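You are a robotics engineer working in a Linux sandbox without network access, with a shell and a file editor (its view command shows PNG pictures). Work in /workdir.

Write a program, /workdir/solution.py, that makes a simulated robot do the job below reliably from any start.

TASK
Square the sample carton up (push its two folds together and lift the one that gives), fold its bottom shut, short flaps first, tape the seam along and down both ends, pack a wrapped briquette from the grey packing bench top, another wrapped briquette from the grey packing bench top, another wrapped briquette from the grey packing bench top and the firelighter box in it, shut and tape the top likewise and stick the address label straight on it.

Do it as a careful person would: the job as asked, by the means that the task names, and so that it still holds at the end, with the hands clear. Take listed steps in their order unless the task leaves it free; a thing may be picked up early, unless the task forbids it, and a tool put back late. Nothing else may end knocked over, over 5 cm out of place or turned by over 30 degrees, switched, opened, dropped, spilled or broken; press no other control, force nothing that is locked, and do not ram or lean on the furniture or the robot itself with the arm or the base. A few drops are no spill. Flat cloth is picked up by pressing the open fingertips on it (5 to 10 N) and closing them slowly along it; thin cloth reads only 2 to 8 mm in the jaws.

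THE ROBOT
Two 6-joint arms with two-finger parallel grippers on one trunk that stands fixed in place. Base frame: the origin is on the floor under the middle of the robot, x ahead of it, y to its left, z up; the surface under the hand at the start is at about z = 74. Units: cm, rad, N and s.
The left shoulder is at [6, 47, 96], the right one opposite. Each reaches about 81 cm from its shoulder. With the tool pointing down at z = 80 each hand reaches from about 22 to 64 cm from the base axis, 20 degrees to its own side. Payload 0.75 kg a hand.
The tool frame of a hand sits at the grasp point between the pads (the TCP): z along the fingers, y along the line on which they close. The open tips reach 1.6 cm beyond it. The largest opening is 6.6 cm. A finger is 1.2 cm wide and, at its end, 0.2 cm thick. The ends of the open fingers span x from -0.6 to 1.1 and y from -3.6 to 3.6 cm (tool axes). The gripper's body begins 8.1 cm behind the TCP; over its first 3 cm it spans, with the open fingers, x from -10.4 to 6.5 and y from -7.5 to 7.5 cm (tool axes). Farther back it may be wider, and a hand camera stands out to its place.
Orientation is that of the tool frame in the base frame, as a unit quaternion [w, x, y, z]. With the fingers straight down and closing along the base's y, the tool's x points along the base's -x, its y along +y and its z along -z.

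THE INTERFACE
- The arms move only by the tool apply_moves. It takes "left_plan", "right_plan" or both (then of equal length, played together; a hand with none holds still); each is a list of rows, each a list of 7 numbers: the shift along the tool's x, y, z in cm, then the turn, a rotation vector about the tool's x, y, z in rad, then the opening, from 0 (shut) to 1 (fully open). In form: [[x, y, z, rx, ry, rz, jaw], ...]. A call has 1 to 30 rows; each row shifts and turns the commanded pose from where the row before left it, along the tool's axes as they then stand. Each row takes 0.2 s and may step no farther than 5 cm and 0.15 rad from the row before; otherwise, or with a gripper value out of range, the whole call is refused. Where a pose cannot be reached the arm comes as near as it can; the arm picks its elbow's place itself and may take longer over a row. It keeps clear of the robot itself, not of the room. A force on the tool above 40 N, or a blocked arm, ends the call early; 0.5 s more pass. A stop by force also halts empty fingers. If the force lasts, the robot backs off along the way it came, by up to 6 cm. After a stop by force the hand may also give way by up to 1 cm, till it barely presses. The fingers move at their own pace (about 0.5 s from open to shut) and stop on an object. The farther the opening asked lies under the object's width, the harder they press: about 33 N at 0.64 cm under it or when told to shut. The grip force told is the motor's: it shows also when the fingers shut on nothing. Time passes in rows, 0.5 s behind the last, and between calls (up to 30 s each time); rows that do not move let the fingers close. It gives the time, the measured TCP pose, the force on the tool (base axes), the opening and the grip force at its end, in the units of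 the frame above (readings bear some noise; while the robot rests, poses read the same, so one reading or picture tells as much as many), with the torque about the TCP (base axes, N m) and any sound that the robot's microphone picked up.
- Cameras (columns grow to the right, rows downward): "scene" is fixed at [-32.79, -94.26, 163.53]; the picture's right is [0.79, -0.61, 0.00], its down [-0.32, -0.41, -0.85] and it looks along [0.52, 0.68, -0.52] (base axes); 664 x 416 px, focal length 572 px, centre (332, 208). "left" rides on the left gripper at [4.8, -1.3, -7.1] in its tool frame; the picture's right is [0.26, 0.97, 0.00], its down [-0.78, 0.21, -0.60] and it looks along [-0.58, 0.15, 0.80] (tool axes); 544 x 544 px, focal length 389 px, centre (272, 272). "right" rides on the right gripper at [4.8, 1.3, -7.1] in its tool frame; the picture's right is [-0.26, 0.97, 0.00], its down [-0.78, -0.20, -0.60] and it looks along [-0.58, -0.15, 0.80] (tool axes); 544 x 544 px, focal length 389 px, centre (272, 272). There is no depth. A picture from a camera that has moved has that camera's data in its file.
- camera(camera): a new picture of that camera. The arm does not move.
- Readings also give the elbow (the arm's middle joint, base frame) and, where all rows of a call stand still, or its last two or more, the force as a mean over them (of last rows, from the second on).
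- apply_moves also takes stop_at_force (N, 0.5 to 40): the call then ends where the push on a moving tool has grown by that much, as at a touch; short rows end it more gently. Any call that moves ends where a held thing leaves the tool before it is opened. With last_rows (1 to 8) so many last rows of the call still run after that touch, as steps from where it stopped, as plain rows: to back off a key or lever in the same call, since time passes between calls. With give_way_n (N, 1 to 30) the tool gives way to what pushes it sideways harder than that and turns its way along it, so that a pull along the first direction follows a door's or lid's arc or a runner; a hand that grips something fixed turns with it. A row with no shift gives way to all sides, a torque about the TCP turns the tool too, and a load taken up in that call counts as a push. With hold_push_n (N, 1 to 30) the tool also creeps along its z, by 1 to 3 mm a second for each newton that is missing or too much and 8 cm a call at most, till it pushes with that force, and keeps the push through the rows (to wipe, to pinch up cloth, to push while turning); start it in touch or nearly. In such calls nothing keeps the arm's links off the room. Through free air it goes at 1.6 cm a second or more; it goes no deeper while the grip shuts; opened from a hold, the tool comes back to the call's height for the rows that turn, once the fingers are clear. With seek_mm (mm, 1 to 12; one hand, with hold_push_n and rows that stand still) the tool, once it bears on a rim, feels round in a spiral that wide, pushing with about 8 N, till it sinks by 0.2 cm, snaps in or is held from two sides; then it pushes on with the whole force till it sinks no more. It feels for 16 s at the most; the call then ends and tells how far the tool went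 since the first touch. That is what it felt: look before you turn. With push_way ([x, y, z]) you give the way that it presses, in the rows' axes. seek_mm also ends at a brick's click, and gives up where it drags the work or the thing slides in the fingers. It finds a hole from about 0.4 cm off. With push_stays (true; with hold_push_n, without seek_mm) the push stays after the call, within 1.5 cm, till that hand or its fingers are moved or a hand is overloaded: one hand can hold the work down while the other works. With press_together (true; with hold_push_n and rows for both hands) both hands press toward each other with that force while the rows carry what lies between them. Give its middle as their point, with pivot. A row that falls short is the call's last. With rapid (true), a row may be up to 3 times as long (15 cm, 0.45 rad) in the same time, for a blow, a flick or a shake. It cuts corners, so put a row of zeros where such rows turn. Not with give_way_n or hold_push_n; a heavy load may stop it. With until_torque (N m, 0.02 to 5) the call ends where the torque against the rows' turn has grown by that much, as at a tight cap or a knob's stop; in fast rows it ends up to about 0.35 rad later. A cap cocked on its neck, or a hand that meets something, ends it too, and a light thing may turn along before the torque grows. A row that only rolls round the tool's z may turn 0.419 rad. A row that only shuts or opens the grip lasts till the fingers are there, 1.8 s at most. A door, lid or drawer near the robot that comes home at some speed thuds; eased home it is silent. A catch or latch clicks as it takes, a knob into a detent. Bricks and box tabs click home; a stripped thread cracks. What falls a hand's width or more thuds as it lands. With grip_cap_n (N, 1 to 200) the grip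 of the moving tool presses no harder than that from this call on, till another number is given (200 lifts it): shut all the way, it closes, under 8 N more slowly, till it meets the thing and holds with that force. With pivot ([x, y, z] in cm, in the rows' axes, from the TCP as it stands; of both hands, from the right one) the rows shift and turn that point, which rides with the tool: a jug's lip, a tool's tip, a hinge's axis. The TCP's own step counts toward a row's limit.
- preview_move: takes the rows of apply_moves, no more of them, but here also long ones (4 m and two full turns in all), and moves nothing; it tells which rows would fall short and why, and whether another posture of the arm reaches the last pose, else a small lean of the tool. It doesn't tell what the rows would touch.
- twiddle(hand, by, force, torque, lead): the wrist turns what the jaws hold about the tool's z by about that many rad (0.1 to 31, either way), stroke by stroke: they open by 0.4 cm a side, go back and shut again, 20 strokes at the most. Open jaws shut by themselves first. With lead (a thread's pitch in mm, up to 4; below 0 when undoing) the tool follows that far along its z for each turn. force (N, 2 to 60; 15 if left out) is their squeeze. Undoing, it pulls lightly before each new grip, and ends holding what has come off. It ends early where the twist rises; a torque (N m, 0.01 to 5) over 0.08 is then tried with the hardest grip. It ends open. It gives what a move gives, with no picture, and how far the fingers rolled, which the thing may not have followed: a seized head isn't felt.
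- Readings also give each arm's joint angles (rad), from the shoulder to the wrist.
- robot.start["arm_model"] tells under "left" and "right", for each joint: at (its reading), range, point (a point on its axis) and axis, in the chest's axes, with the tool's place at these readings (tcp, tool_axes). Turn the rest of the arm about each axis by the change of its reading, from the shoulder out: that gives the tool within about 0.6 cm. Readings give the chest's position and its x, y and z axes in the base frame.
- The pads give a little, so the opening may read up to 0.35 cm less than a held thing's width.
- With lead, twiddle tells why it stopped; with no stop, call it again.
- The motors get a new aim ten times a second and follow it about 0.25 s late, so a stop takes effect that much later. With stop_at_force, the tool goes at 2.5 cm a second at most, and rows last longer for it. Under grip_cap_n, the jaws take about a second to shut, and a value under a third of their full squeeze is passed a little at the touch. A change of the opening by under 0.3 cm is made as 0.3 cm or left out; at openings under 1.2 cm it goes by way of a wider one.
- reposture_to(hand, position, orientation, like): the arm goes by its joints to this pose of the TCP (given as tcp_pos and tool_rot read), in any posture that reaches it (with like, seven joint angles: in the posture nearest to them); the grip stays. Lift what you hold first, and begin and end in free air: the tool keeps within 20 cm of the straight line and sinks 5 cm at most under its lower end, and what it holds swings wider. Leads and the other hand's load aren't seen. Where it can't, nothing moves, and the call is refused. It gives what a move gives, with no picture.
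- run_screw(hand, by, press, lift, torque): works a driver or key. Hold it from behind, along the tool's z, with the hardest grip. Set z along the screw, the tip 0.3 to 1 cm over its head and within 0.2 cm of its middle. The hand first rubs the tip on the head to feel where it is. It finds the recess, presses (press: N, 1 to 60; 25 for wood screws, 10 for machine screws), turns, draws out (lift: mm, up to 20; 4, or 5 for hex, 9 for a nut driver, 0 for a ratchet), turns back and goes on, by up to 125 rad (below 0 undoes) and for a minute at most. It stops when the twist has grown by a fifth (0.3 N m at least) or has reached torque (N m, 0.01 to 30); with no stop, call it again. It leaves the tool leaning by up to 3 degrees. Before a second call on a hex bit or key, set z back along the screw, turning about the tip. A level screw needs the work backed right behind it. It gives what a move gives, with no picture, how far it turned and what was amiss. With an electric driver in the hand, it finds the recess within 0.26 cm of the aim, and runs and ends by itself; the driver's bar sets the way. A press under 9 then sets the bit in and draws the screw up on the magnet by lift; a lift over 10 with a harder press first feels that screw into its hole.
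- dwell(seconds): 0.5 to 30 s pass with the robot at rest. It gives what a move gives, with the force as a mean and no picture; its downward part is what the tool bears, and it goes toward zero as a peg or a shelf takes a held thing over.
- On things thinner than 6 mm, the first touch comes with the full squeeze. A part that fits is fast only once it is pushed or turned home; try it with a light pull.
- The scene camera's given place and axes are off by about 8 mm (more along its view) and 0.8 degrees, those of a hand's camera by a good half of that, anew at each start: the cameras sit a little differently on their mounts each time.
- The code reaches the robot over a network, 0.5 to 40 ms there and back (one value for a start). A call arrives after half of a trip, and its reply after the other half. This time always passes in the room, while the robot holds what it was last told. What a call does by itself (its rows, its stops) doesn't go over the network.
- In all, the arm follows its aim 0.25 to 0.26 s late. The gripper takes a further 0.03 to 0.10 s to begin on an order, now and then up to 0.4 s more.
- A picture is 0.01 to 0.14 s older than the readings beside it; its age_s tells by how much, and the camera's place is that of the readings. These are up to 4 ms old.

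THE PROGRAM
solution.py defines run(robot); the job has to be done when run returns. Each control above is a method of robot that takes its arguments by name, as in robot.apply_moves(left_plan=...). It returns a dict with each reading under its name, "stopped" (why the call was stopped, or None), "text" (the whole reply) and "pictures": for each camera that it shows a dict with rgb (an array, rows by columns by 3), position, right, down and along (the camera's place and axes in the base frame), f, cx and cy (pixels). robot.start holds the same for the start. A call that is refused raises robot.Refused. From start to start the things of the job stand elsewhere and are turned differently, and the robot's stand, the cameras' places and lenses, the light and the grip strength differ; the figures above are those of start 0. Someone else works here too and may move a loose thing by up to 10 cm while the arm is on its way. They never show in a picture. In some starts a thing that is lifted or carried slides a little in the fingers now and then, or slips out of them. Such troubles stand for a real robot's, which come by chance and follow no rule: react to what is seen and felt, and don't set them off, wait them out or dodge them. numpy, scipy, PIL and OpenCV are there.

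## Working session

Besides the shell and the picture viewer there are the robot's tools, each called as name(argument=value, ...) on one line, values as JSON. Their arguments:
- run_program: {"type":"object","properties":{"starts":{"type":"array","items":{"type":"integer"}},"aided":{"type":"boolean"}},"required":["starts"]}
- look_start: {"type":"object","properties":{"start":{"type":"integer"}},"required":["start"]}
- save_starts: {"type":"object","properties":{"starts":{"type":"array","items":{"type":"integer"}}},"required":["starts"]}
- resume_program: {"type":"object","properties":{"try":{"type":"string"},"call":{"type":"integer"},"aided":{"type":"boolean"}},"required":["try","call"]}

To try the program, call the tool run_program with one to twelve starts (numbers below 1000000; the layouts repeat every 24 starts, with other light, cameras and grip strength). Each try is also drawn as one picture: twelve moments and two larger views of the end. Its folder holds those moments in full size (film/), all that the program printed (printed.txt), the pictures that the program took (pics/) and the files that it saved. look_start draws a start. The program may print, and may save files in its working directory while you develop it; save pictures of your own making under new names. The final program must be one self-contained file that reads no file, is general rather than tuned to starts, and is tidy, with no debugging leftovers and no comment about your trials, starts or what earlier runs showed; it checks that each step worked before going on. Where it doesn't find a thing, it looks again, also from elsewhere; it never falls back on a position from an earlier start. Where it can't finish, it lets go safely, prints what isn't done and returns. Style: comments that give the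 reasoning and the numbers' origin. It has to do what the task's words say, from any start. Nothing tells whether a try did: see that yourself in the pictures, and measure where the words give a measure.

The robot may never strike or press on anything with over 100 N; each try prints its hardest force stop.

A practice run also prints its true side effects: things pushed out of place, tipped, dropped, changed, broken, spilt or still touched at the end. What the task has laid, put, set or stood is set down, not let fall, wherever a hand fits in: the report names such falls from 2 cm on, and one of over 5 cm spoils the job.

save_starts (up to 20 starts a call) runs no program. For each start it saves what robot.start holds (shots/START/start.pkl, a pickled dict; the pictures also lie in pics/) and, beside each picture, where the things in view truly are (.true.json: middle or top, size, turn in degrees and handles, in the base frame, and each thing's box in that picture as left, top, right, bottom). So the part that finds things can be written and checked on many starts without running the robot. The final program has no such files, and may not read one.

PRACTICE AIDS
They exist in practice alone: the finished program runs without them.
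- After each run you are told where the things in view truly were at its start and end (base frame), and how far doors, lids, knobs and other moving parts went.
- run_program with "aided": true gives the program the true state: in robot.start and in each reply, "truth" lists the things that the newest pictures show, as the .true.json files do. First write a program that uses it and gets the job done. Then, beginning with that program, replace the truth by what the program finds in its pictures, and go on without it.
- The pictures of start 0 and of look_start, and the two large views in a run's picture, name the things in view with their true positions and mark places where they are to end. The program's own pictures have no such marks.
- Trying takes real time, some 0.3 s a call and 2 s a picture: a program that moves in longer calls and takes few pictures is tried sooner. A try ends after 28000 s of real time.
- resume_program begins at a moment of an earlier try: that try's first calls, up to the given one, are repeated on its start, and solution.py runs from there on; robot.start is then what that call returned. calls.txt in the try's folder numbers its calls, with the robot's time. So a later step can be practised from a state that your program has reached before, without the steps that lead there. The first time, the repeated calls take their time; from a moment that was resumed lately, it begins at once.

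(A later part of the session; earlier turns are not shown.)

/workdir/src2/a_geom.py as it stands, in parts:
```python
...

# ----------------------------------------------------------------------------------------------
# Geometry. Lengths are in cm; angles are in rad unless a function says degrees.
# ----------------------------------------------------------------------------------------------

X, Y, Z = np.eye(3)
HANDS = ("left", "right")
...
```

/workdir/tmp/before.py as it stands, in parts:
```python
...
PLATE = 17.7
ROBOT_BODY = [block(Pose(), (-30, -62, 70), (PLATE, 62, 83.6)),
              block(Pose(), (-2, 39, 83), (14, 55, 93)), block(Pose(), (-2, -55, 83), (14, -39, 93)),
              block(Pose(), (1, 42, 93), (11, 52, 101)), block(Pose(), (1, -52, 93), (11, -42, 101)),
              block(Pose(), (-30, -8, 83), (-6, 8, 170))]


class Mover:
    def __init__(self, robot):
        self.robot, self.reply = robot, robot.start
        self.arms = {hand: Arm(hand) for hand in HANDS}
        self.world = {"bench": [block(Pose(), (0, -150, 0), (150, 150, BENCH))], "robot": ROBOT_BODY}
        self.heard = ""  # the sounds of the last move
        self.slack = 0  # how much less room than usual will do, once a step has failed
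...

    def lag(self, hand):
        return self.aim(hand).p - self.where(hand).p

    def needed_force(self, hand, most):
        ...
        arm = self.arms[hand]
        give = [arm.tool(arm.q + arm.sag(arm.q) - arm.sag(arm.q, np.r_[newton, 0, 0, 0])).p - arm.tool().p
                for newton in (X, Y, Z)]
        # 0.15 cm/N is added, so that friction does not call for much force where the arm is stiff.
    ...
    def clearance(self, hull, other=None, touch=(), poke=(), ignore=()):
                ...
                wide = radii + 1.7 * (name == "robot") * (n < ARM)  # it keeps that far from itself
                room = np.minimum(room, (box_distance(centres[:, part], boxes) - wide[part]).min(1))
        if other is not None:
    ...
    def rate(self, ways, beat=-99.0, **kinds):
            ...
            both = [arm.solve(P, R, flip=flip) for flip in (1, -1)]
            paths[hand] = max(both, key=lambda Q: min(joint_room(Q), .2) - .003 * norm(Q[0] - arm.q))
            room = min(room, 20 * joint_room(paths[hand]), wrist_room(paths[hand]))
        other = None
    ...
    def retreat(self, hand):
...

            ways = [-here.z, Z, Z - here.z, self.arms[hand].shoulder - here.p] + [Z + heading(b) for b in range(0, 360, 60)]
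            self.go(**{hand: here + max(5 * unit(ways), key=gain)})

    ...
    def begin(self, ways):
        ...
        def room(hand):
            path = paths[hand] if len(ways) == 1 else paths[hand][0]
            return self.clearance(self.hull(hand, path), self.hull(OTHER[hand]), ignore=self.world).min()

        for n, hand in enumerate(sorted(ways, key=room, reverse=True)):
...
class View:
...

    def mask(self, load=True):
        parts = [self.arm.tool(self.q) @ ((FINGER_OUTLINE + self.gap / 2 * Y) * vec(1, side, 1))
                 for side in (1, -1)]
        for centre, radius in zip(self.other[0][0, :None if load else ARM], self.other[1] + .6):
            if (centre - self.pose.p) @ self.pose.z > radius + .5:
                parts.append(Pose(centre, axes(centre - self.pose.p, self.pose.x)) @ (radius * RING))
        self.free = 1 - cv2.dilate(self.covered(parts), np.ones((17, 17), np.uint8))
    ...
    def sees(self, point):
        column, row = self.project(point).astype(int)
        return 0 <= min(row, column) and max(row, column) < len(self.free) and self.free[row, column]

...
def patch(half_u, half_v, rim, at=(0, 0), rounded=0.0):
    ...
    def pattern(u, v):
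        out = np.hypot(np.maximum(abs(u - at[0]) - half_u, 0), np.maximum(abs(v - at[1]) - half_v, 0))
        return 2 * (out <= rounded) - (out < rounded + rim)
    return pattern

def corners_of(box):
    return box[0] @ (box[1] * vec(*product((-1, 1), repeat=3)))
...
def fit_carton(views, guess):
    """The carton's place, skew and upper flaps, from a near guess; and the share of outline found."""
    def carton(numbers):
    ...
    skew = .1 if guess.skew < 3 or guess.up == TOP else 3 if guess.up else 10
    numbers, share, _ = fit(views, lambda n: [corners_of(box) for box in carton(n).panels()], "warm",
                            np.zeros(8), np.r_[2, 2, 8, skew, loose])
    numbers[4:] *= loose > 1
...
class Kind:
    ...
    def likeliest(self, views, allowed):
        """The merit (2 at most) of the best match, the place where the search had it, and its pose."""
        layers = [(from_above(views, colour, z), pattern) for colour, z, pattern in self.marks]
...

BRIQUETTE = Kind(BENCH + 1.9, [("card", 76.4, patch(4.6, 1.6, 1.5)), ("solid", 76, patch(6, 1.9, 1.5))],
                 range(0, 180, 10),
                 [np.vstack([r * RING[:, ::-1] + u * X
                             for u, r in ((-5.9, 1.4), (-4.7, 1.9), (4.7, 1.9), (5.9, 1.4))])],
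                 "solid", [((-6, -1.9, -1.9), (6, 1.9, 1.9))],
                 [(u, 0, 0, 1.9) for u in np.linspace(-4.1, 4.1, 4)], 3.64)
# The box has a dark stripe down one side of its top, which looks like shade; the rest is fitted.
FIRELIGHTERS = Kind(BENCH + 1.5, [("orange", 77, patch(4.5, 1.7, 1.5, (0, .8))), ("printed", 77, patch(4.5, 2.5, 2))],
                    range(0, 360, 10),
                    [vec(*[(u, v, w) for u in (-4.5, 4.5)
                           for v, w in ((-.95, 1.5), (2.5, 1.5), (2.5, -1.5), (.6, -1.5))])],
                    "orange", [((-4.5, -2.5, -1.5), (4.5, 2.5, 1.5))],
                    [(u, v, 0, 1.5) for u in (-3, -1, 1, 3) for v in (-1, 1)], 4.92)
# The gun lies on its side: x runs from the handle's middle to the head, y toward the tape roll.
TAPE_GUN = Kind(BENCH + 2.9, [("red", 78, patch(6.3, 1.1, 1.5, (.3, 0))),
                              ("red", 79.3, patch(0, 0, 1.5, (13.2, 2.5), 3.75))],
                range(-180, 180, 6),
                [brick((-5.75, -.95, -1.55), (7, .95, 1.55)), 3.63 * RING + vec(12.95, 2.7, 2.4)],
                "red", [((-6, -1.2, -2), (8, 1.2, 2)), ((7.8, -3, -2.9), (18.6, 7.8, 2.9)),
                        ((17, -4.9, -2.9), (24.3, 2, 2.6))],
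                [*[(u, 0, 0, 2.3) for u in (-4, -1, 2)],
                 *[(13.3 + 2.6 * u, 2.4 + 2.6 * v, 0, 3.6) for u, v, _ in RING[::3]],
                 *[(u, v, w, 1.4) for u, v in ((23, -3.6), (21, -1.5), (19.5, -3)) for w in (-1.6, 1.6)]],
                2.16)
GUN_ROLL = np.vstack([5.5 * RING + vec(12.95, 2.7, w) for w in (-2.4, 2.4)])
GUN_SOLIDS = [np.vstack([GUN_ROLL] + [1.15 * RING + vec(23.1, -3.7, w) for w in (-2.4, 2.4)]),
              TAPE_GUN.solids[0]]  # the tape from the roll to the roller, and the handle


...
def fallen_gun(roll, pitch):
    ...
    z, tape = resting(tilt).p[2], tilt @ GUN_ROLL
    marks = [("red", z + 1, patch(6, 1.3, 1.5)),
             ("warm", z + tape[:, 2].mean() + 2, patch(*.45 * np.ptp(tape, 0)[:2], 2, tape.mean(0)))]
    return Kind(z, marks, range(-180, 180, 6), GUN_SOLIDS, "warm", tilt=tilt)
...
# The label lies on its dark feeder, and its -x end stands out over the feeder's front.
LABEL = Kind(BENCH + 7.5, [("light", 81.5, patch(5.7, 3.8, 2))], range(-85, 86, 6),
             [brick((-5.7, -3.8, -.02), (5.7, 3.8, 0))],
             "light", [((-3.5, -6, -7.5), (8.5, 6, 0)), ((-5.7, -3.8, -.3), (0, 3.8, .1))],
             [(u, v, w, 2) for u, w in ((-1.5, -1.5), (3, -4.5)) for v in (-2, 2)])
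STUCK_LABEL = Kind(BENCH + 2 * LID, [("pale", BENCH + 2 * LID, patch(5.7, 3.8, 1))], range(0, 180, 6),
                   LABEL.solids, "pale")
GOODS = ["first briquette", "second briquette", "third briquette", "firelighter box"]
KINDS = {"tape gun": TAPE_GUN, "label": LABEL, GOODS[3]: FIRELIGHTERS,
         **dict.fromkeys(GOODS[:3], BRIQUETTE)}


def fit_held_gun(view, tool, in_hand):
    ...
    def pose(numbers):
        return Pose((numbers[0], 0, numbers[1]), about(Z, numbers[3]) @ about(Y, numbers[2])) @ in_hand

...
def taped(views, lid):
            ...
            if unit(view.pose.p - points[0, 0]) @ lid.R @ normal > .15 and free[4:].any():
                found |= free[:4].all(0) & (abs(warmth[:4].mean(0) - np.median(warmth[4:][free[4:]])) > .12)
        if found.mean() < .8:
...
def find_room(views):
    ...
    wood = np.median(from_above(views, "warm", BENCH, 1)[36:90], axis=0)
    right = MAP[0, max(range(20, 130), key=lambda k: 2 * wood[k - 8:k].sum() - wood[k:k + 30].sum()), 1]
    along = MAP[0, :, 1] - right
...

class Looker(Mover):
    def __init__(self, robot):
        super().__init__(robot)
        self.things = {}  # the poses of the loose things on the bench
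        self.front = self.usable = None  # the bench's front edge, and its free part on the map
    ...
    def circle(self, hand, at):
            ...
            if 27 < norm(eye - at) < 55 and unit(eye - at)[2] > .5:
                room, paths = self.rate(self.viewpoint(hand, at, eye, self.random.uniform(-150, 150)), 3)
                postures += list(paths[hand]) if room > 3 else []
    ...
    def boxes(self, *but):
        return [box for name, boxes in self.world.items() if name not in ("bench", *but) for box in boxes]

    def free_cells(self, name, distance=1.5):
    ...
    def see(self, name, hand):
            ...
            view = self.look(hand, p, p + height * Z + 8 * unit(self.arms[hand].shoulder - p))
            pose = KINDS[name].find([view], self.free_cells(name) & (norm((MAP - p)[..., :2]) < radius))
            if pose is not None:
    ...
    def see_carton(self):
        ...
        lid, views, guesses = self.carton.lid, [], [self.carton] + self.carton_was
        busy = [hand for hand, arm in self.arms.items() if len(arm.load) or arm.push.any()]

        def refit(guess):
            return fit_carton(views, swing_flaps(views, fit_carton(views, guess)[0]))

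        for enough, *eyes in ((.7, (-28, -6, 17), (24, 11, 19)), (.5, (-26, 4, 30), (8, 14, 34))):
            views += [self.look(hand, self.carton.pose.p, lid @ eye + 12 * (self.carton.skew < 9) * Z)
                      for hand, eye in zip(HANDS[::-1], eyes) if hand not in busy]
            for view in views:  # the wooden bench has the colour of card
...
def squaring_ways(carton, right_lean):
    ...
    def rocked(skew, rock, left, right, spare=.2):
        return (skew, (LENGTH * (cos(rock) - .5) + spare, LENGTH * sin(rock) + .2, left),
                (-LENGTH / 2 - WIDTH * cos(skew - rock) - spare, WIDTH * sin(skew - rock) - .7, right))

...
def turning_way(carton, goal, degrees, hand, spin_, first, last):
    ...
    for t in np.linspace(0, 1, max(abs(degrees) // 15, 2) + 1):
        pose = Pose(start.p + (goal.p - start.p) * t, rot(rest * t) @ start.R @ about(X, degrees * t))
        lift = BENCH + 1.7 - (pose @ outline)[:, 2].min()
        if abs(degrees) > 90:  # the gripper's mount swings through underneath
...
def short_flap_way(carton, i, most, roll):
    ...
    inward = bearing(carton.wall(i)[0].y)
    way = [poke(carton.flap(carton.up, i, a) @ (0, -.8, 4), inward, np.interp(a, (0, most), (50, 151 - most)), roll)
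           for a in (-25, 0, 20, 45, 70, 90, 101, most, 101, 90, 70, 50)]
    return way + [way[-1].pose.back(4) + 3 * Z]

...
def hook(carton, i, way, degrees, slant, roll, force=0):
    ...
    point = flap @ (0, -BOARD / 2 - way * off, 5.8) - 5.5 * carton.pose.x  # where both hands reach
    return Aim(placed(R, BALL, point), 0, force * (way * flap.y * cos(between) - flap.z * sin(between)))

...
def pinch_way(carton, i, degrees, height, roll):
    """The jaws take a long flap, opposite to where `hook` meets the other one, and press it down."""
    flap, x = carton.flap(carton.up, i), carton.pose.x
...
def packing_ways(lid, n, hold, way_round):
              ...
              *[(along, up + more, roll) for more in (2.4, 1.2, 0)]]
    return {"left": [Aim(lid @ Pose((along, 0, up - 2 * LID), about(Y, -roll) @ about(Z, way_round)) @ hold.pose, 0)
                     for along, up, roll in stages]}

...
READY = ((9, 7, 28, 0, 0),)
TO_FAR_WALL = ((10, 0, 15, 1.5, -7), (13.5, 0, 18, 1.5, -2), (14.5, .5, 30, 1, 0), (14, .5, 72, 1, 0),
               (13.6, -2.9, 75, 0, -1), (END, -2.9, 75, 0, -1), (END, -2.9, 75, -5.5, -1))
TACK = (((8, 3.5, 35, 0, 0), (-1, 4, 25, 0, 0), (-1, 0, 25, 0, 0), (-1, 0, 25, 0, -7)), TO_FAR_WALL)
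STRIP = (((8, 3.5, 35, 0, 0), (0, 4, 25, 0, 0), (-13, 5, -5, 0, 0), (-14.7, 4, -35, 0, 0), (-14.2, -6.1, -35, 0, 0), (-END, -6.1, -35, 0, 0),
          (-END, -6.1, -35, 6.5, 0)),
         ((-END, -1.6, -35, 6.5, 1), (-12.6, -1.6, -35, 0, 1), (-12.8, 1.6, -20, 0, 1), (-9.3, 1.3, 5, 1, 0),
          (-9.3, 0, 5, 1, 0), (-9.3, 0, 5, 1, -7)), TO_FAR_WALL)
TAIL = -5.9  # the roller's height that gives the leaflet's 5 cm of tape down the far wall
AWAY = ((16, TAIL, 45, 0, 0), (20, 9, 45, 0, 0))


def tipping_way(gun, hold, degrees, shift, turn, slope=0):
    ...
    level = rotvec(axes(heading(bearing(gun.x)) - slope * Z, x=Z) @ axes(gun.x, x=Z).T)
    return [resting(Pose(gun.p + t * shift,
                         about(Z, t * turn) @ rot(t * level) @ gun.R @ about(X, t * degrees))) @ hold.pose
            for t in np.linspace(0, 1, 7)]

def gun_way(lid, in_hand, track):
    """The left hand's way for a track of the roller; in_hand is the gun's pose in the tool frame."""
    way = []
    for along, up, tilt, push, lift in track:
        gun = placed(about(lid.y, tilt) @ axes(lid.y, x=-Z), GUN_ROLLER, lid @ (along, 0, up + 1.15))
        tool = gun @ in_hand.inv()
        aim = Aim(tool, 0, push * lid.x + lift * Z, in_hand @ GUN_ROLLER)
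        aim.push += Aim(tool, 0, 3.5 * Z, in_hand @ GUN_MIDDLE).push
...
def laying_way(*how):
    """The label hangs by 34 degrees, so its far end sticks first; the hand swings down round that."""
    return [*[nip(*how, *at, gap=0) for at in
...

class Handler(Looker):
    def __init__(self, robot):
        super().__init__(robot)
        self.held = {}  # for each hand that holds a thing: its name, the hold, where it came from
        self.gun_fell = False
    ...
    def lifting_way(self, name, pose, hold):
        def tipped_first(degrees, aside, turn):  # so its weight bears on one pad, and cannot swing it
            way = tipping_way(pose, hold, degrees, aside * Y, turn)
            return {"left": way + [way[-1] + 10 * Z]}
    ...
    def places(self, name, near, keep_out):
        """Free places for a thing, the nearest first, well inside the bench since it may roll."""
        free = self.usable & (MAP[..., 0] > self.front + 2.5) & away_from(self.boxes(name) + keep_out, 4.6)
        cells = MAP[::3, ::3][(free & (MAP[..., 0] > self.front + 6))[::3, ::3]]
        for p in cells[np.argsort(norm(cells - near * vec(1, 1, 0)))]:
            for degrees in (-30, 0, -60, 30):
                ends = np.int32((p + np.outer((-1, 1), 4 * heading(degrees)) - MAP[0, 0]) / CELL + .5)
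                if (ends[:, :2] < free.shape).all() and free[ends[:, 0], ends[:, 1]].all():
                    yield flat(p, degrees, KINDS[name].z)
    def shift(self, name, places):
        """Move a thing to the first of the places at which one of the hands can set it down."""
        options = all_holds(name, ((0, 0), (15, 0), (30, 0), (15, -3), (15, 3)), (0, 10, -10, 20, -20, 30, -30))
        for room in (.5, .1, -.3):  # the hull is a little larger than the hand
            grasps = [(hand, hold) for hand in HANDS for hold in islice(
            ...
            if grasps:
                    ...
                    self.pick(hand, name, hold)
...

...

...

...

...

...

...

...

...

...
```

```bash
cd /workdir; cat > tmp/e2.py <<'E'
from ed import *
t=open('src2/a_geom.py').read()
open('src2/a_geom.py','w').write('''"""Make up a flat carton, pack it, tape it and label it, with two soft arms.

1. The hand cameras survey the bench. The flat carton's outline serves to calibrate the arms,
   whose readings are some degrees off.
2. Goods that are in the way are set aside, and the carton is slid to where both hands reach it.
3. The hands press its two folds together and lift the one that gives, then stand it bottom up.
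4. The short flaps are folded, then the long ones, and the tape gun is run up one end, along the
   seam and down the other end.
5. The carton is turned over, the three briquettes and the box are set in it, and its top is shut
   and taped in the same way.
6. The label is peeled off its feeder, laid straight on the top and pressed on.

Each step is checked by the cameras or the jaws, and is tried again from what is then seen.
"""

'''+t)
# ---- c
sub('c','''ROBOT_BODY = [block(Pose(), (-30, -62, 70), (PLATE, 62, 83.6)),
              block(Pose(), (-2, 39, 83), (14, 55, 93)), block(Pose(), (-2, -55, 83), (14, -39, 93)),
              block(Pose(), (1, 42, 93), (11, 52, 101)), block(Pose(), (1, -52, 93), (11, -42, 101)),
              block(Pose(), (-30, -8, 83), (-6, 8, 170))]''','''ROBOT_BODY = [block(Pose(), (-30, -62, 70), (PLATE, 62, 83.6)),
              *[block(Pose(), (-2, 39 * side, 83), (14, 55 * side, 93)) for side in (1, -1)],
              *[block(Pose(), (1, 42 * side, 93), (11, 52 * side, 101)) for side in (1, -1)],
              block(Pose(), (-30, -8, 83), (-6, 8, 170))]''')
sub('c','''class Mover:
''','''class Mover:
    """Moves the arms. `world` holds, by name, the boxes that they have to keep clear of."""

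''')
sub('c','''BENCH))], "robot": ROBOT_BODY}''','''BENCH))],
                      "robot": ROBOT_BODY}''')
sub('c','''        give = [arm.tool(arm.q + arm.sag(arm.q) - arm.sag(arm.q, np.r_[newton, 0, 0, 0])).p - arm.tool().p
                for newton in (X, Y, Z)]''','''        unloaded = arm.q + arm.sag(arm.q)
        give = [arm.tool(unloaded - arm.sag(arm.q, np.r_[newton, 0, 0, 0])).p - arm.tool().p
                for newton in (X, Y, Z)]''')
sub('c','''                room = np.minimum(room, (box_distance(centres[:, part], boxes) - wide[part]).min(1))''','''                gaps = box_distance(centres[:, part], boxes) - wide[part]
                room = np.minimum(room, gaps.min(1))''')
sub('c','''            paths[hand] = max(both, key=lambda Q: min(joint_room(Q), .2) - .003 * norm(Q[0] - arm.q))''','''            paths[hand] = max(both,
                              key=lambda Q: min(joint_room(Q), .2) - .003 * norm(Q[0] - arm.q))''')
sub('c','''            ways = [-here.z, Z, Z - here.z, self.arms[hand].shoulder - here.p] + [Z + heading(b) for b in range(0, 360, 60)]''','''            ways = [-here.z, Z, Z - here.z, self.arms[hand].shoulder - here.p]
            ways += [Z + heading(b) for b in range(0, 360, 60)]''')
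sub('c','''            return self.clearance(self.hull(hand, path), self.hull(OTHER[hand]), ignore=self.world).min()''','''            return self.clearance(self.hull(hand, path), self.hull(OTHER[hand]),
                                  ignore=self.world).min()''')
sub('c','''    def lag(self, hand):
''','''    def lag(self, hand):
        """How far the hand stays behind its aim: the only sure sense of touch these arms have."""
''')
# ---- e
sub('e','''                parts.append(Pose(centre, axes(centre - self.pose.p, self.pose.x)) @ (radius * RING))''','''                facing = Pose(centre, axes(centre - self.pose.p, self.pose.x))
                parts.append(facing @ (radius * RING))''')
sub('e','''        return 0 <= min(row, column) and max(row, column) < len(self.free) and self.free[row, column]''','''        inside = 0 <= min(row, column) and max(row, column) < len(self.free)
        return inside and self.free[row, column]''')
sub('e','''        out = np.hypot(np.maximum(abs(u - at[0]) - half_u, 0), np.maximum(abs(v - at[1]) - half_v, 0))''','''        out = np.hypot(np.maximum(abs(u - at[0]) - half_u, 0),
                       np.maximum(abs(v - at[1]) - half_v, 0))''')
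sub('e','''    def mask(self, load=True):
''','''    def mask(self, load=True):
        """Leave out the own fingers and the other arm, with a margin of 8 pixels."""
''')
# ---- f
sub('f','''def corners_of(box):''','''# ----------------------------------------------------------------------------------------------
# Finding the carton, the loose things and the room in pictures
# ----------------------------------------------------------------------------------------------

def corners_of(box):''')
sub('f','''    """The carton's place, skew and upper flaps, from a near guess; and the share of outline found."""''','''    """The carton's place, skew and upper flaps from a near guess; the share of outline found."""''')
sub('f','''    numbers, share, _ = fit(views, lambda n: [corners_of(box) for box in carton(n).panels()], "warm",
                            np.zeros(8), np.r_[2, 2, 8, skew, loose])''','''    numbers, share, _ = fit(views, lambda n: [corners_of(box) for box in carton(n).panels()],
                            "warm", np.zeros(8), np.r_[2, 2, 8, skew, loose])''')
sub('f','''        """The merit (2 at most) of the best match, the place where the search had it, and its pose."""''','''        """The best match: its merit (2 at most), the place where the search had it, its pose."""''')
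between('f','BRIQUETTE = Kind(','GUN_ROLL = ','''BRIQUETTE = Kind(
    z=BENCH + 1.9, bearings=range(0, 180, 10), colour="solid", width=3.64,
    marks=[("card", 76.4, patch(4.6, 1.6, 1.5)), ("solid", 76, patch(6, 1.9, 1.5))],
    solids=[np.vstack([r * RING[:, ::-1] + u * X
                       for u, r in ((-5.9, 1.4), (-4.7, 1.9), (4.7, 1.9), (5.9, 1.4))])],
    boxes=[((-6, -1.9, -1.9), (6, 1.9, 1.9))],
    spheres=[(u, 0, 0, 1.9) for u in np.linspace(-4.1, 4.1, 4)])
# The box has a dark stripe down one side of its top, which looks like shade; the rest is fitted.
FIRELIGHTERS = Kind(
    z=BENCH + 1.5, bearings=range(0, 360, 10), colour="orange", width=4.92,
    marks=[("orange", 77, patch(4.5, 1.7, 1.5, (0, .8))), ("printed", 77, patch(4.5, 2.5, 2))],
    solids=[vec(*[(u, v, w) for u in (-4.5, 4.5)
                  for v, w in ((-.95, 1.5), (2.5, 1.5), (2.5, -1.5), (.6, -1.5))])],
    boxes=[((-4.5, -2.5, -1.5), (4.5, 2.5, 1.5))],
    spheres=[(u, v, 0, 1.5) for u in (-3, -1, 1, 3) for v in (-1, 1)])
# The gun lies on its side: x runs from the handle's middle to the head, y toward the tape roll.
TAPE_GUN = Kind(
    z=BENCH + 2.9, bearings=range(-180, 180, 6), colour="red", width=2.16,
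    marks=[("red", 78, patch(6.3, 1.1, 1.5, (.3, 0))),
           ("red", 79.3, patch(0, 0, 1.5, (13.2, 2.5), 3.75))],
    solids=[brick((-5.75, -.95, -1.55), (7, .95, 1.55)), 3.63 * RING + vec(12.95, 2.7, 2.4)],
    boxes=[((-6, -1.2, -2), (8, 1.2, 2)), ((7.8, -3, -2.9), (18.6, 7.8, 2.9)),
           ((17, -4.9, -2.9), (24.3, 2, 2.6))],
    spheres=[*[(u, 0, 0, 2.3) for u in (-4, -1, 2)],
             *[(13.3 + 2.6 * u, 2.4 + 2.6 * v, 0, 3.6) for u, v, _ in RING[::3]],
             *[(u, v, w, 1.4) for u, v in ((23, -3.6), (21, -1.5), (19.5, -3))
               for w in (-1.6, 1.6)]])
''')
sub('f','''    marks = [("red", z + 1, patch(6, 1.3, 1.5)),
             ("warm", z + tape[:, 2].mean() + 2, patch(*.45 * np.ptp(tape, 0)[:2], 2, tape.mean(0)))]''','''    half = .45 * np.ptp(tape, 0)[:2]
    marks = [("red", z + 1, patch(6, 1.3, 1.5)),
             ("warm", z + tape[:, 2].mean() + 2, patch(*half, 2, tape.mean(0)))]''')
between('f','LABEL = Kind(BENCH + 7.5','GOODS = ','''LABEL = Kind(
    z=BENCH + 7.5, bearings=range(-85, 86, 6), colour="light",
    marks=[("light", 81.5, patch(5.7, 3.8, 2))],
    solids=[brick((-5.7, -3.8, -.02), (5.7, 3.8, 0))],
    boxes=[((-3.5, -6, -7.5), (8.5, 6, 0)), ((-5.7, -3.8, -.3), (0, 3.8, .1))],
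    spheres=[(u, v, w, 2) for u, w in ((-1.5, -1.5), (3, -4.5)) for v in (-2, 2)])
STUCK_LABEL = Kind(
    z=BENCH + 2 * LID, bearings=range(0, 180, 6), colour="pale",
    marks=[("pale", BENCH + 2 * LID, patch(5.7, 3.8, 1))], solids=LABEL.solids)
''')
sub('f','''        return Pose((numbers[0], 0, numbers[1]), about(Z, numbers[3]) @ about(Y, numbers[2])) @ in_hand''','''        x, z, turn, twist = numbers
        return Pose((x, 0, z), about(Z, twist) @ about(Y, turn)) @ in_hand''')
sub('f','''                found |= free[:4].all(0) & (abs(warmth[:4].mean(0) - np.median(warmth[4:][free[4:]])) > .12)''','''                card = np.median(warmth[4:][free[4:]])
                found |= free[:4].all(0) & (abs(warmth[:4].mean(0) - card) > .12)''')
sub('f','''    right = MAP[0, max(range(20, 130), key=lambda k: 2 * wood[k - 8:k].sum() - wood[k:k + 30].sum()), 1]''','''    joint = max(range(20, 130), key=lambda k: 2 * wood[k - 8:k].sum() - wood[k:k + 30].sum())
    right = MAP[0, joint, 1]''')
# ---- g
sub('g','''class Looker(Mover):
''','''class Looker(Mover):
    """Takes the hand cameras to where they see a thing, and keeps the known world up to date."""

''')
sub('g','''                room, paths = self.rate(self.viewpoint(hand, at, eye, self.random.uniform(-150, 150)), 3)''','''                roll = self.random.uniform(-150, 150)
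                room, paths = self.rate(self.viewpoint(hand, at, eye, roll), 3)''')
sub('g','''        return [box for name, boxes in self.world.items() if name not in ("bench", *but) for box in boxes]''','''        return [box for name, boxes in self.world.items() if name not in ("bench", *but)
                for box in boxes]''')
sub('g','''            pose = KINDS[name].find([view], self.free_cells(name) & (norm((MAP - p)[..., :2]) < radius))''','''            near = norm((MAP - p)[..., :2]) < radius
            pose = KINDS[name].find([view], self.free_cells(name) & near)''')
sub('g','''            views += [self.look(hand, self.carton.pose.p, lid @ eye + 12 * (self.carton.skew < 9) * Z)
''','''            views += [self.look(hand, self.carton.pose.p, lid @ eye + higher * Z)
''')
sub('g','''or arm.push.any()]

        def refit''','''or arm.push.any()]
        higher = 12 * (self.carton.skew < 9)  # flat, it takes up more of the picture

        def refit''')
# ---- h
sub('h','''        return (skew, (LENGTH * (cos(rock) - .5) + spare, LENGTH * sin(rock) + .2, left),
                (-LENGTH / 2 - WIDTH * cos(skew - rock) - spare, WIDTH * sin(skew - rock) - .7, right))''','''        rise = skew - rock
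        return (skew, (LENGTH * (cos(rock) - .5) + spare, LENGTH * sin(rock) + .2, left),
                (-LENGTH / 2 - WIDTH * cos(rise) - spare, WIDTH * sin(rise) - .7, right))''')
sub('h','''        pose = Pose(start.p + (goal.p - start.p) * t, rot(rest * t) @ start.R @ about(X, degrees * t))''','''        pose = Pose(start.p + (goal.p - start.p) * t,
                    rot(rest * t) @ start.R @ about(X, degrees * t))''')
sub('h','spin_','askew',0)
sub('h','''    way = [poke(carton.flap(carton.up, i, a) @ (0, -.8, 4), inward, np.interp(a, (0, most), (50, 151 - most)), roll)
''','''    way = [poke(carton.flap(carton.up, i, a) @ (0, -.8, 4), inward,
                np.interp(a, (0, most), (50, 151 - most)), roll)
''')
sub('h','''    return Aim(placed(R, BALL, point), 0, force * (way * flap.y * cos(between) - flap.z * sin(between)))''','''    normal = way * flap.y * cos(between) - flap.z * sin(between)
    return Aim(placed(R, BALL, point), 0, force * normal)''')
sub('h','''    """The jaws take a long flap, opposite to where `hook` meets the other one, and press it down."""''','''    """The jaws take a long flap, across from where `hook` meets the other, and press it down."""''')
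sub('h','''    return {"left": [Aim(lid @ Pose((along, 0, up - 2 * LID), about(Y, -roll) @ about(Z, way_round)) @ hold.pose, 0)
                     for along, up, roll in stages]}''','''    poses = [Pose((along, 0, up - 2 * LID), about(Y, -roll) @ about(Z, way_round))
             for along, up, roll in stages]
    return {"left": [Aim(lid @ pose @ hold.pose, 0) for pose in poses]}''')
between('h','TO_FAR_WALL = ','TAIL = ','''TO_FAR_WALL = ((10, 0, 15, 1.5, -7), (13.5, 0, 18, 1.5, -2), (14.5, .5, 30, 1, 0),
               (14, .5, 72, 1, 0), (13.6, -2.9, 75, 0, -1), (END, -2.9, 75, 0, -1),
               (END, -2.9, 75, -5.5, -1))
TO_MIDDLE = ((8, 3.5, 35, 0, 0), (-1, 4, 25, 0, 0), (-1, 0, 25, 0, 0), (-1, 0, 25, 0, -7))
TO_NEAR_WALL = ((8, 3.5, 35, 0, 0), (0, 4, 25, 0, 0), (-13, 5, -5, 0, 0), (-14.7, 4, -35, 0, 0),
                (-14.2, -6.1, -35, 0, 0), (-END, -6.1, -35, 0, 0), (-END, -6.1, -35, 6.5, 0))
TO_LID = ((-END, -1.6, -35, 6.5, 1), (-12.6, -1.6, -35, 0, 1), (-12.8, 1.6, -20, 0, 1),
          (-9.3, 1.3, 5, 1, 0), (-9.3, 0, 5, 1, 0), (-9.3, 0, 5, 1, -7))
TACK, STRIP = (TO_MIDDLE, TO_FAR_WALL), (TO_NEAR_WALL, TO_LID, TO_FAR_WALL)
''')
sub('h','''    return [resting(Pose(gun.p + t * shift,
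                         about(Z, t * turn) @ rot(t * level) @ gun.R @ about(X, t * degrees))) @ hold.pose
            for t in np.linspace(0, 1, 7)]''','''    way = []
    for t in np.linspace(0, 1, 7):
        R = about(Z, t * turn) @ rot(t * level) @ gun.R @ about(X, t * degrees)
        way.append(resting(Pose(gun.p + t * shift, R)) @ hold.pose)
    return way''')
sub('h','''    """The left hand's way for a track of the roller; in_hand is the gun's pose in the tool frame."""''','''    """The hand's way for a track of the roller; in_hand is the gun's pose in the tool frame."""''')
sub('h','''        gun = placed(about(lid.y, tilt) @ axes(lid.y, x=-Z), GUN_ROLLER, lid @ (along, 0, up + 1.15))
''','''        roller = lid @ (along, 0, up + 1.15)
        gun = placed(about(lid.y, tilt) @ axes(lid.y, x=-Z), GUN_ROLLER, roller)
''')
sub('h','''    """The label hangs by 34 degrees, so its far end sticks first; the hand swings down round that."""''','''    """The label hangs by 34 degrees, so its far end sticks first; the hand swings round that."""''')
# ---- i
sub('i','''class Handler(Looker):
''','''class Handler(Looker):
    """Grasps and carries the loose things, and gets the hands free again after trouble."""

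''')
sub('i','''        def tipped_first(degrees, aside, turn):  # so its weight bears on one pad, and cannot swing it
''','''        """In a weak grip the gun is tipped first: its weight then bears on one pad."""
        def tipped_first(degrees, aside, turn):
''')
sub('i','''        free = self.usable & (MAP[..., 0] > self.front + 2.5) & away_from(self.boxes(name) + keep_out, 4.6)
''','''        free = self.usable & (MAP[..., 0] > self.front + 2.5)
        free &= away_from(self.boxes(name) + keep_out, 4.6)
''')
sub('i','''                ends = np.int32((p + np.outer((-1, 1), 4 * heading(degrees)) - MAP[0, 0]) / CELL + .5)
''','''                ends = p + np.outer((-1, 1), 4 * heading(degrees))
                ends = np.int32((ends - MAP[0, 0]) / CELL + .5)
''')
sub('i','''(15, -3), (15, 3)), (0, 10, -10, 20, -20, 30, -30))''','''(15, -3), (15, 3)),
                            (0, 10, -10, 20, -20, 30, -30))
        now = self.things[name]''')
sub('i','''self.fits(hand, name, self.things[name], hold, room)), 6)]''','''self.fits(hand, name, now, hold, room)), 6)]''')
sub('i','''                if norm((pose.p - self.arms[hand].shoulder)[:2]) < 58 and self.fits(hand, name, pose, hold, room):''','''                reach = norm((pose.p - self.arms[hand].shoulder)[:2])
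                if reach < 58 and self.fits(hand, name, pose, hold, room):''')
E
PYTHONPATH=. python3 tmp/e2.py; for f in src2/[a-j]*.py; do awk -v f=${f:5:1} 'length>100{print f":"NR": "$0}' $f; done
```

```text
f:44:     """The carton's place, skew and upper flaps, from a near guess; and the share of outline found."""
f:53:     numbers, share, _ = fit(views, lambda n: [corners_of(box) for box in carton(n).panels()], "warm",
f:130:         """The merit (2 at most) of the best match, the place where the search had it, and its pose."""
f:152: BRIQUETTE = Kind(BENCH + 1.9, [("card", 76.4, patch(4.6, 1.6, 1.5)), ("solid", 76, patch(6, 1.9, 1.5))],
f:159: FIRELIGHTERS = Kind(BENCH + 1.5, [("orange", 77, patch(4.5, 1.7, 1.5, (0, .8))), ("printed", 77, patch(4.5, 2.5, 2))],
f:174:                  *[(u, v, w, 1.4) for u, v in ((23, -3.6), (21, -1.5), (19.5, -3)) for w in (-1.6, 1.6)]],
f:191:              ("warm", z + tape[:, 2].mean() + 2, patch(*.45 * np.ptp(tape, 0)[:2], 2, tape.mean(0)))]
f:201: STUCK_LABEL = Kind(BENCH + 2 * LID, [("pale", BENCH + 2 * LID, patch(5.7, 3.8, 1))], range(0, 180, 6),
f:215:         return Pose((numbers[0], 0, numbers[1]), about(Z, numbers[3]) @ about(Y, numbers[2])) @ in_hand
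f:236:                 found |= free[:4].all(0) & (abs(warmth[:4].mean(0) - np.median(warmth[4:][free[4:]])) > .12)
f:251:     right = MAP[0, max(range(20, 130), key=lambda k: 2 * wood[k - 8:k].sum() - wood[k:k + 30].sum()), 1]
g:58:                 room, paths = self.rate(self.viewpoint(hand, at, eye, self.random.uniform(-150, 150)), 3)
g:85:             tones = np.hstack([view.tones()[:2, view.free > 0] for view in views if view.arm is arm])
g:110:         return [box for name, boxes in self.world.items() if name not in ("bench", *but) for box in boxes]
g:128:             pose = KINDS[name].find([view], self.free_cells(name) & (norm((MAP - p)[..., :2]) < radius))
g:142:             views += [self.look(hand, self.carton.pose.p, lid @ eye + 12 * (self.carton.skew < 9) * Z)
h:34:                 (-LENGTH / 2 - WIDTH * cos(skew - rock) - spare, WIDTH * sin(skew - rock) - .7, right))
h:72:         pose = Pose(start.p + (goal.p - start.p) * t, rot(rest * t) @ start.R @ about(X, degrees * t))
h:83:     way = [poke(carton.flap(carton.up, i, a) @ (0, -.8, 4), inward, np.interp(a, (0, most), (50, 151 - most)), roll)
h:113:     return Aim(placed(R, BALL, point), 0, force * (way * flap.y * cos(between) - flap.z * sin(between)))
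h:124:     """The jaws take a long flap, opposite to where `hook` meets the other one, and press it down."""
h:141:     return {"left": [Aim(lid @ Pose((along, 0, up - 2 * LID), about(Y, -roll) @ about(Z, way_round)) @ hold.pose, 0)
h:154: TO_FAR_WALL = ((10, 0, 15, 1.5, -7), (13.5, 0, 18, 1.5, -2), (14.5, .5, 30, 1, 0), (14, .5, 72, 1, 0),
h:157: STRIP = (((8, 3.5, 35, 0, 0), (0, 4, 25, 0, 0), (-13, 5, -5, 0, 0), (-14.7, 4, -35, 0, 0), (-14.2, -6.1, -35, 0, 0), (-END, -6.1, -35, 0, 0),
h:159:          ((-END, -1.6, -35, 6.5, 1), (-12.6, -1.6, -35, 0, 1), (-12.8, 1.6, -20, 0, 1), (-9.3, 1.3, 5, 1, 0),
h:169:                          about(Z, t * turn) @ rot(t * level) @ gun.R @ about(X, t * degrees))) @ hold.pose
h:174:     """The left hand's way for a track of the roller; in_hand is the gun's pose in the tool frame."""
h:177:         gun = placed(about(lid.y, tilt) @ axes(lid.y, x=-Z), GUN_ROLLER, lid @ (along, 0, up + 1.15))
h:202:     """The label hangs by 34 degrees, so its far end sticks first; the hand swings down round that."""
i:56:         def tipped_first(degrees, aside, turn):  # so its weight bears on one pad, and cannot swing it
i:99:         free = self.usable & (MAP[..., 0] > self.front + 2.5) & away_from(self.boxes(name) + keep_out, 4.6)
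i:103:                 ends = np.int32((p + np.outer((-1, 1), 4 * heading(degrees)) - MAP[0, 0]) / CELL + .5)
i:109:         options = all_holds(name, ((0, 0), (15, 0), (30, 0), (15, -3), (15, 3)), (0, 10, -10, 20, -20, 30, -30))
i:112:                 (hold for hold in options if self.fits(hand, name, self.things[name], hold, room)), 6)]
i:117:                 if norm((pose.p - self.arms[hand].shoulder)[:2]) < 58 and self.fits(hand, name, pose, hold, room):
j:54:             return min(plate, *reach, box_distance(spot @ swing, fixed).min(), 3) - .02 * apart(spot, best)
j:88:         vias = [now] + [Pose((x, y, now.p[2]), now.R) for x in range(29, 45, 3) for y in range(14, 41, 3)]
j:89:         vias = [via for via in vias if norm((via @ (-15, 0, -10) - self.arms["right"].shoulder)[:2]) < 69]
j:98:                     most, best = room + .2, [now, place] if apart(via, now) < 1.5 else [now, via, place]
j:122:             return [poke(points[0] + 4 * Z, *how), poke(points[0], *how), poke(points[0], *how, -8 * Z),
j:131:                 hows = self.choose_pair("turn the carton", options(15), way, .7, poke=("carton", "bench"))
j:134:                 ways = self.plan("slide the carton", options(0, 5), lambda *how: {"left": way("left", *how)},
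j:144:         self.go(step=.7, **{hand: [Aim(way[-4].pose + np.clip(self.lag(hand), -1, 1) * vec(1.5, 1.5, 0), 0,
j:145:                                        way[-4].push[:3])] * 3 + way[-3:] for hand, way in ways.items()})
j:163:                           block(self.spot, (-19, -5, 0), (19, 5, 9)),  # for the cameras, as it is turned
j:197:                        for askew in ((0, 30, -30, 55, -55) if up else (45, -45, 30, -30, 20, -20, 0))
j:230:         sides bar the long flaps. Only a bend to 135 degrees, held for a while, or more does that."""
j:271:             return {"right": [poke(wall @ (0, -.8 - out, -depth) + along * lid.x, toward, degrees, roll,
j:278:         """The right hand's way that presses the empty carton on the bench by an upright long flap."""
j:284:         """The left hand swings a long flap to `goal` degrees, the right going the way `steady` first.
j:292:                           lambda *how: {"left": hook_way(carton, i, goal, *how), "right": steady[-1]},
j:306:             aim = hook(carton, i, way, np.interp(done, (0, count), (first, goal)), *how, min(4 * done, 7))
j:339:         """Press both long flaps down with the right hand's open fingers, near its end of the seam."""
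j:343:             return {"right": [Aim(placed(lean(lid.x, degrees), HEEL, lid @ (-8, 0, up)), gap, -force * Z)
j:344:                               for up, gap, force in ((9, OPEN, 0), (3, OPEN, 5), (0, 4.6, 10), (0, 4.6, 17))]}
j:352:         """Press the carton on the bench beside the gun's lane, so that the roller cannot push it."""
j:356:             return {"right": [poke(lid @ (along, -6.2, up), bearing(lid.x) + turn, degrees, roll, -force * Z)
j:374:         From its wrong side it has to be stood right on its edge, with the handle raised to make room
j:387:             off = way[-1] + (8 + along) * way_round * way[-1].x if degrees < -90 else way[-1].back(6)
j:442:         """Hold the gun over the seam. Gives its pose in the hand, as the other hand's camera sees it."""
j:520:                 views += [self.look(hand, lid @ (14 * side, aside, -7), lid @ (25 * side, 7 * side, 15))
j:532:             if fallen in self.things and (abs(self.carton.lid.inv() @ self.things[fallen].p) < (10, 6, 11)).all():
j:542:             return next((option for option in options if self.fits("left", name, pose, option[0])), None)
j:547:                                          if first_fit(place - .7 * Y) and first_fit(place + .7 * Y)))
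j:590:             return {hand: [Aim(placed(lean(lid.x, degrees), TOE, lid @ (on - LENGTH / 2, 0, up)), OPEN)
j:591:                            for on, up in ((-2.5, 2), (-2.5, -5), (off, -5), (off - 3, -5), (off - 3, 2))]}
j:652:             return {"left": [Aim(placed(lean(turn * label.x, 0), BALL, label @ (along, 0, up)), gap, -force * Z)
j:653:                              for along, gap in ((0, 0), (0, 5.4), (2.3, 2), (4.6, 5.4), (-2.3, 2), (-4.6, 5.4))
j:654:                              for up, force in ((2.5, 0), (.5, 0), (.5, 12), (.5, 12), (.5, 12), (.5, 0), (2.5, 0))]}
j:656:         self.follow(self.plan("press the label on", [(1,), (-1,)], ways, touch=("carton",)), step=.7)Traceback (most recent call last):
  File "/workdir/tmp/e2.py", line 62, in <module>
    sub('f','''def corners_of(box):''','''# ----------------------------------------------------------------------------------------------
    ~~~^^^^^^^^^^^^^^^^^^^^^^^^^^^^^^^^^^^^^^^^^^^^^^^^^^^^^^^^^^^^^^^^^^^^^^^^^^^^^^^^^^^^^^^^^^^^^^^^^^^^^^^^^^^^^^^^^^^^^^^^^^^^^^^^^^^
    # Finding the carton, the loose things and the room in pictures
    ^^^^^^^^^^^^^^^^^^^^^^^^^^^^^^^^^^^^^^^^^^^^^^^^^^^^^^^^^^^^^^^
    # ----------------------------------------------------------------------------------------------
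    ^^^^^^^^^^^^^^^^^^^^^^^^^^^^^^^^^^^^^^^^^^^^^^^^^^^^^^^^^^^^^^^^^^^^^^^^^^^^^^^^^^^^^^^^^^^^^^^^
    
    
    def corners_of(box):''')
    ^^^^^^^^^^^^^^^^^^^^^^^^
  File "/workdir/ed.py", line 3, in sub
    t=open(f).read();assert a in t,(f,a);assert n!=1 or t.count(a)==1,('many',a);open(f,'w').write(t.replace(a,b))
                            ^^^^^^
AssertionError: ('/workdir/src2/f_find.py', 'def corners_of(box):')
```

```bash
cd /workdir; cp src2_bak/*.py src2/; grep -n "def corners_of" src2/*.py; head -5 src2/f_find.py; sed -i "s/^sub('f','''def corners_of/sub('e','''def corners_of/" tmp/e2.py
cat > tmp/e3.py <<'E'
from ed import *
sub('g','''            tones = np.hstack([view.tones()[:2, view.free > 0] for view in views if view.arm is arm])''','''            tones = np.hstack([view.tones()[:2, view.free > 0] for view in views
                               if view.arm is arm])''')
sub('j','''            return min(plate, *reach, box_distance(spot @ swing, fixed).min(), 3) - .02 * apart(spot, best)''','''            room = min(plate, *reach, box_distance(spot @ swing, fixed).min(), 3)
            return room - .02 * apart(spot, best)''')
sub('j','''        vias = [now] + [Pose((x, y, now.p[2]), now.R) for x in range(29, 45, 3) for y in range(14, 41, 3)]
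        vias = [via for via in vias if norm((via @ (-15, 0, -10) - self.arms["right"].shoulder)[:2]) < 69]''','''        vias = [Pose((x, y, now.p[2]), now.R) for x in range(29, 45, 3) for y in range(14, 41, 3)]
        vias = [via for via in [now] + vias
                if norm((via @ (-15, 0, -10) - self.arms["right"].shoulder)[:2]) < 69]''')
sub('j','''                    most, best = room + .2, [now, place] if apart(via, now) < 1.5 else [now, via, place]''','''                    most = room + .2
                    best = [now, place] if apart(via, now) < 1.5 else [now, via, place]''')
between('j','''            return [poke(points[0] + 4 * Z''','''
        def options(*alongs)''','''            first, last, press = points[0], points[-1], -8 * Z
            return [poke(first + 4 * Z, *how), poke(first, *how), poke(first, *how, press),
                    *[poke(p, *how, pull + press) for p in points],
                    poke(last, *how, press), poke(last, *how), poke(last + 4 * Z, *how)]
''')
sub('j','''options(15), way, .7, poke=("carton", "bench"))''','''options(15), way, .7,
                                        poke=("carton", "bench"))''')
sub('j','''options(0, 5), lambda *how: {"left": way("left", *how)},
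                                 .7, poke=("carton", "bench"))''','''options(0, 5),
                                 lambda *how: {"left": way("left", *how)}, .7,
                                 poke=("carton", "bench"))''')
between('j','''        self.go(step=.7, **{hand: [Aim(way[-4].pose''','''
    def make_room''','''        ends = {}
        for hand, way in ways.items():
            beyond = way[-4].pose + np.clip(self.lag(hand), -1, 1) * vec(1.5, 1.5, 0)
            ends[hand] = [Aim(beyond, 0, way[-4].push[:3])] * 3 + way[-3:]
        self.go(step=.7, **ends)
''')
sub('j','''# for the cameras, as it is turned''','''# for the hands' cameras''')
sub('j','''            options = [(90 * up - 90 + askew, slope, slope)
                       for askew in ((0, 30, -30, 55, -55) if up else (45, -45, 30, -30, 20, -20, 0))
''','''            askews = (0, 30, -30, 55, -55) if up else (45, -45, 30, -30, 20, -20, 0)
            options = [(90 * up - 90 + askew, slope, slope) for askew in askews
''')
sub('j','''        """Fold the short flaps in and crease them: if they spring back to under 79 degrees, their
        sides bar the long flaps. Only a bend to 135 degrees, held for a while, or more does that."""''','''        """Fold the short flaps in and crease them.

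        If they spring back to under 79 degrees, their sides bar the long flaps. To stay that far
        in they need a bend to 135 degrees, held for a while, or a sharper one.
        """''')
sub('j','''            return {"right": [poke(wall @ (0, -.8 - out, -depth) + along * lid.x, toward, degrees, roll,
                                   force * wall.y) for out, force in ((1.8, 0), (0, .1))]}''','''            return {"right": [poke(wall @ (0, -.8 - out, -depth) + along * lid.x,
                                   toward, degrees, roll, force * wall.y)
                              for out, force in ((1.8, 0), (0, .1))]}''')
sub('j','''"""The right hand's way that presses the empty carton on the bench by an upright long flap."""''','''"""The right hand's way that presses the carton on the bench by an upright long flap."""''')
sub('j','''"""The left hand swings a long flap to `goal` degrees, the right going the way `steady` first.''','''"""The left hand swings a long flap to `goal` degrees; the right goes the way `steady`.''')
sub('j','''        options = product((0, 20, -20, 35, -35, 50, -50), (0, 180))
        how = self.choose("fold a long flap", options,
                          lambda *how: {"left": hook_way(carton, i, goal, *how), "right": steady[-1]},
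                          .7, -1.5, touch=("carton",))
''','''
        def ways(*how):
            return {"left": hook_way(carton, i, goal, *how), "right": steady[-1]}

        options = product((0, 20, -20, 35, -35, 50, -50), (0, 180))
        how = self.choose("fold a long flap", options, ways, .7, -1.5, touch=("carton",))
''')
sub('j','''            aim = hook(carton, i, way, np.interp(done, (0, count), (first, goal)), *how, min(4 * done, 7))''','''            degrees = np.interp(done, (0, count), (first, goal))
            aim = hook(carton, i, way, degrees, *how, min(4 * done, 7))''')
sub('j','''"""Press both long flaps down with the right hand's open fingers, near its end of the seam."""''','''"""Press both long flaps down with the right hand's open fingers, at the seam's near end."""''')
between('j','''            return {"right": [Aim(placed(lean(lid.x, degrees), HEEL''','''
        self.follow(self.plan("hold the flaps"''','''            R = lean(lid.x, degrees)
            stages = (9, OPEN, 0), (3, OPEN, 5), (0, 4.6, 10), (0, 4.6, 17)
            return {"right": [Aim(placed(R, HEEL, lid @ (-8, 0, up)), gap, -force * Z)
                              for up, gap, force in stages]}
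''')
sub('j','''"""Press the carton on the bench beside the gun's lane, so that the roller cannot push it."""''','''"""Press the carton on the bench beside the gun's lane, lest the roller push it away."""''')
sub('j','''            return {"right": [poke(lid @ (along, -6.2, up), bearing(lid.x) + turn, degrees, roll, -force * Z)''','''            toward = bearing(lid.x) + turn
            return {"right": [poke(lid @ (along, -6.2, up), toward, degrees, roll, -force * Z)''')
between('j','''        From its wrong side it has to''','''        """
        home, flipped''','''        From its wrong side it has to be stood right on its edge, with the handle raised to make
        room for the gripper. From an edge it tips over by itself after some 30 degrees. Where only
        a slanting hand reaches it, it is just drawn nearer.
''')
sub('j','''            off = way[-1] + (8 + along) * way_round * way[-1].x if degrees < -90 else way[-1].back(6)
            return {"left": grasp_way(gun, hold) + way[1:] + [Aim(off, 3 if degrees < -90 else 5)]}

        options = list(product((3, 0, -3), (-1, 1), ((1, 1), (.5, .5), (.8, 0), (.2, .2)),
                                         (0, -4, 4, 8)))''','''            off = (Aim(way[-1] + (8 + along) * way_round * way[-1].x, 3) if degrees < -90 else
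                   Aim(way[-1].back(6), 5))
            return {"left": grasp_way(gun, hold) + way[1:] + [off]}

        parts = (1, 1), (.5, .5), (.8, 0), (.2, .2)  # of the way home, and of the turn
        options = list(product((3, 0, -3), (-1, 1), parts, (0, -4, 4, 8)))''')
sub('j','''"""Hold the gun over the seam. Gives its pose in the hand, as the other hand's camera sees it."""''','''"""Hold the gun over the seam. Gives its pose in the hand, as the other hand sees it."""''')
sub('j','''                views += [self.look(hand, lid @ (14 * side, aside, -7), lid @ (25 * side, 7 * side, 15))
''','''                views += [self.look(hand, lid @ (14 * side, aside, -7),
                                    lid @ (25 * side, 7 * side, 15))
''')
sub('j','''            if fallen in self.things and (abs(self.carton.lid.inv() @ self.things[fallen].p) < (10, 6, 11)).all():''','''            pose = self.things.get(fallen)
            if pose and (abs(self.carton.lid.inv() @ pose.p) < (10, 6, 11)).all():''')
sub('j','''            return next((option for option in options if self.fits("left", name, pose, option[0])), None)''','''            return next((how for how in options if self.fits("left", name, pose, how[0])), None)''')
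sub('j','''                                         if first_fit(place''','''                              if first_fit(place''')
between('j','''            return {hand: [Aim(placed(lean(lid.x, degrees), TOE''','''
        pushing = self.plan''','''            R = lean(lid.x, degrees)
            stages = (-2.5, 2), (-2.5, -5), (off, -5), (off - 3, -5), (off - 3, 2)
            return {hand: [Aim(placed(R, TOE, lid @ (on - LENGTH / 2, 0, up)), OPEN)
                           for on, up in stages]}
''')
between('j','''    def press_on(self, label):''','''
    # -- the whole''','''    def press_on(self, label):
        """Dab the label all over with 12 N, from its middle outward so that it lies flat."""
        spots = (0, 0), (0, 5.4), (2.3, 2), (4.6, 5.4), (-2.3, 2), (-4.6, 5.4)  # along, opening
        dab = (2.5, 0), (.5, 0), (.5, 12), (.5, 12), (.5, 12), (.5, 0), (2.5, 0)  # up, force

        def ways(turn):
            R = lean(turn * label.x, 0)
            return {"left": [Aim(placed(R, BALL, label @ (along, 0, up)), gap, -force * Z)
                             for along, gap in spots for up, force in dab]}

        chosen = self.plan("press the label on", [(1,), (-1,)], ways, touch=("carton",))
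        self.follow(chosen, step=.7)
''')
E
PYTHONPATH=. python3 tmp/e2.py && PYTHONPATH=. python3 tmp/e3.py; for f in src2/[a-j]*.py; do awk -v f=${f:5:1} 'length>100{print f":"NR": "$0}' $f; done; python3 mk.py final; python3 tmp/same.py | grep -v '^@@' | cut -c1-170 | tail -8; cat simall
```

```text
src2/e_view.py:201:def corners_of(box):


def flat_carton(x, y, degrees):
    return Carton(Pose((x, y, BENCH + .56), axes(heading(degrees - 90), y=Z)), 2)

+        dab = ((2.5, 0), (0.5, 0), (0.5, 12), (0.5, 12), (0.5, 12), (0.5, 0), (2.5, 0))
-            return {'left': [Aim(placed(lean(turn * label.x, 0), BALL, label @ (along, 0, up)), gap, -force * Z) for along, gap in ((0, 0), (0, 5.4), (2.3, 2), (4.6, 5.4
-        self.follow(self.plan('press the label on', [(1,), (-1,)], ways, touch=('carton',)), step=0.7)
+            R = lean(turn * label.x, 0)
+            return {'left': [Aim(placed(R, BALL, label @ (along, 0, up)), gap, -force * Z) for along, gap in spots for up, force in dab]}
+        chosen = self.plan('press the label on', [(1,), (-1,)], ways, touch=('carton',))
+        self.follow(chosen, step=0.7)
unused ['run']
export PYTHONHASHSEED=0; (./py sim.py 24 25 26 27 28 53 30 31 56 33 58 > tmp/o1 2>&1 &  ./py sim.py 59 60 61 39 64 65 67 44 69 70 71 86 90 105 > tmp/o2 2>&1; wait); cat tmp/o1 tmp/o2 | grep -Ev "\] \[30 (0|-1|-2) "
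```

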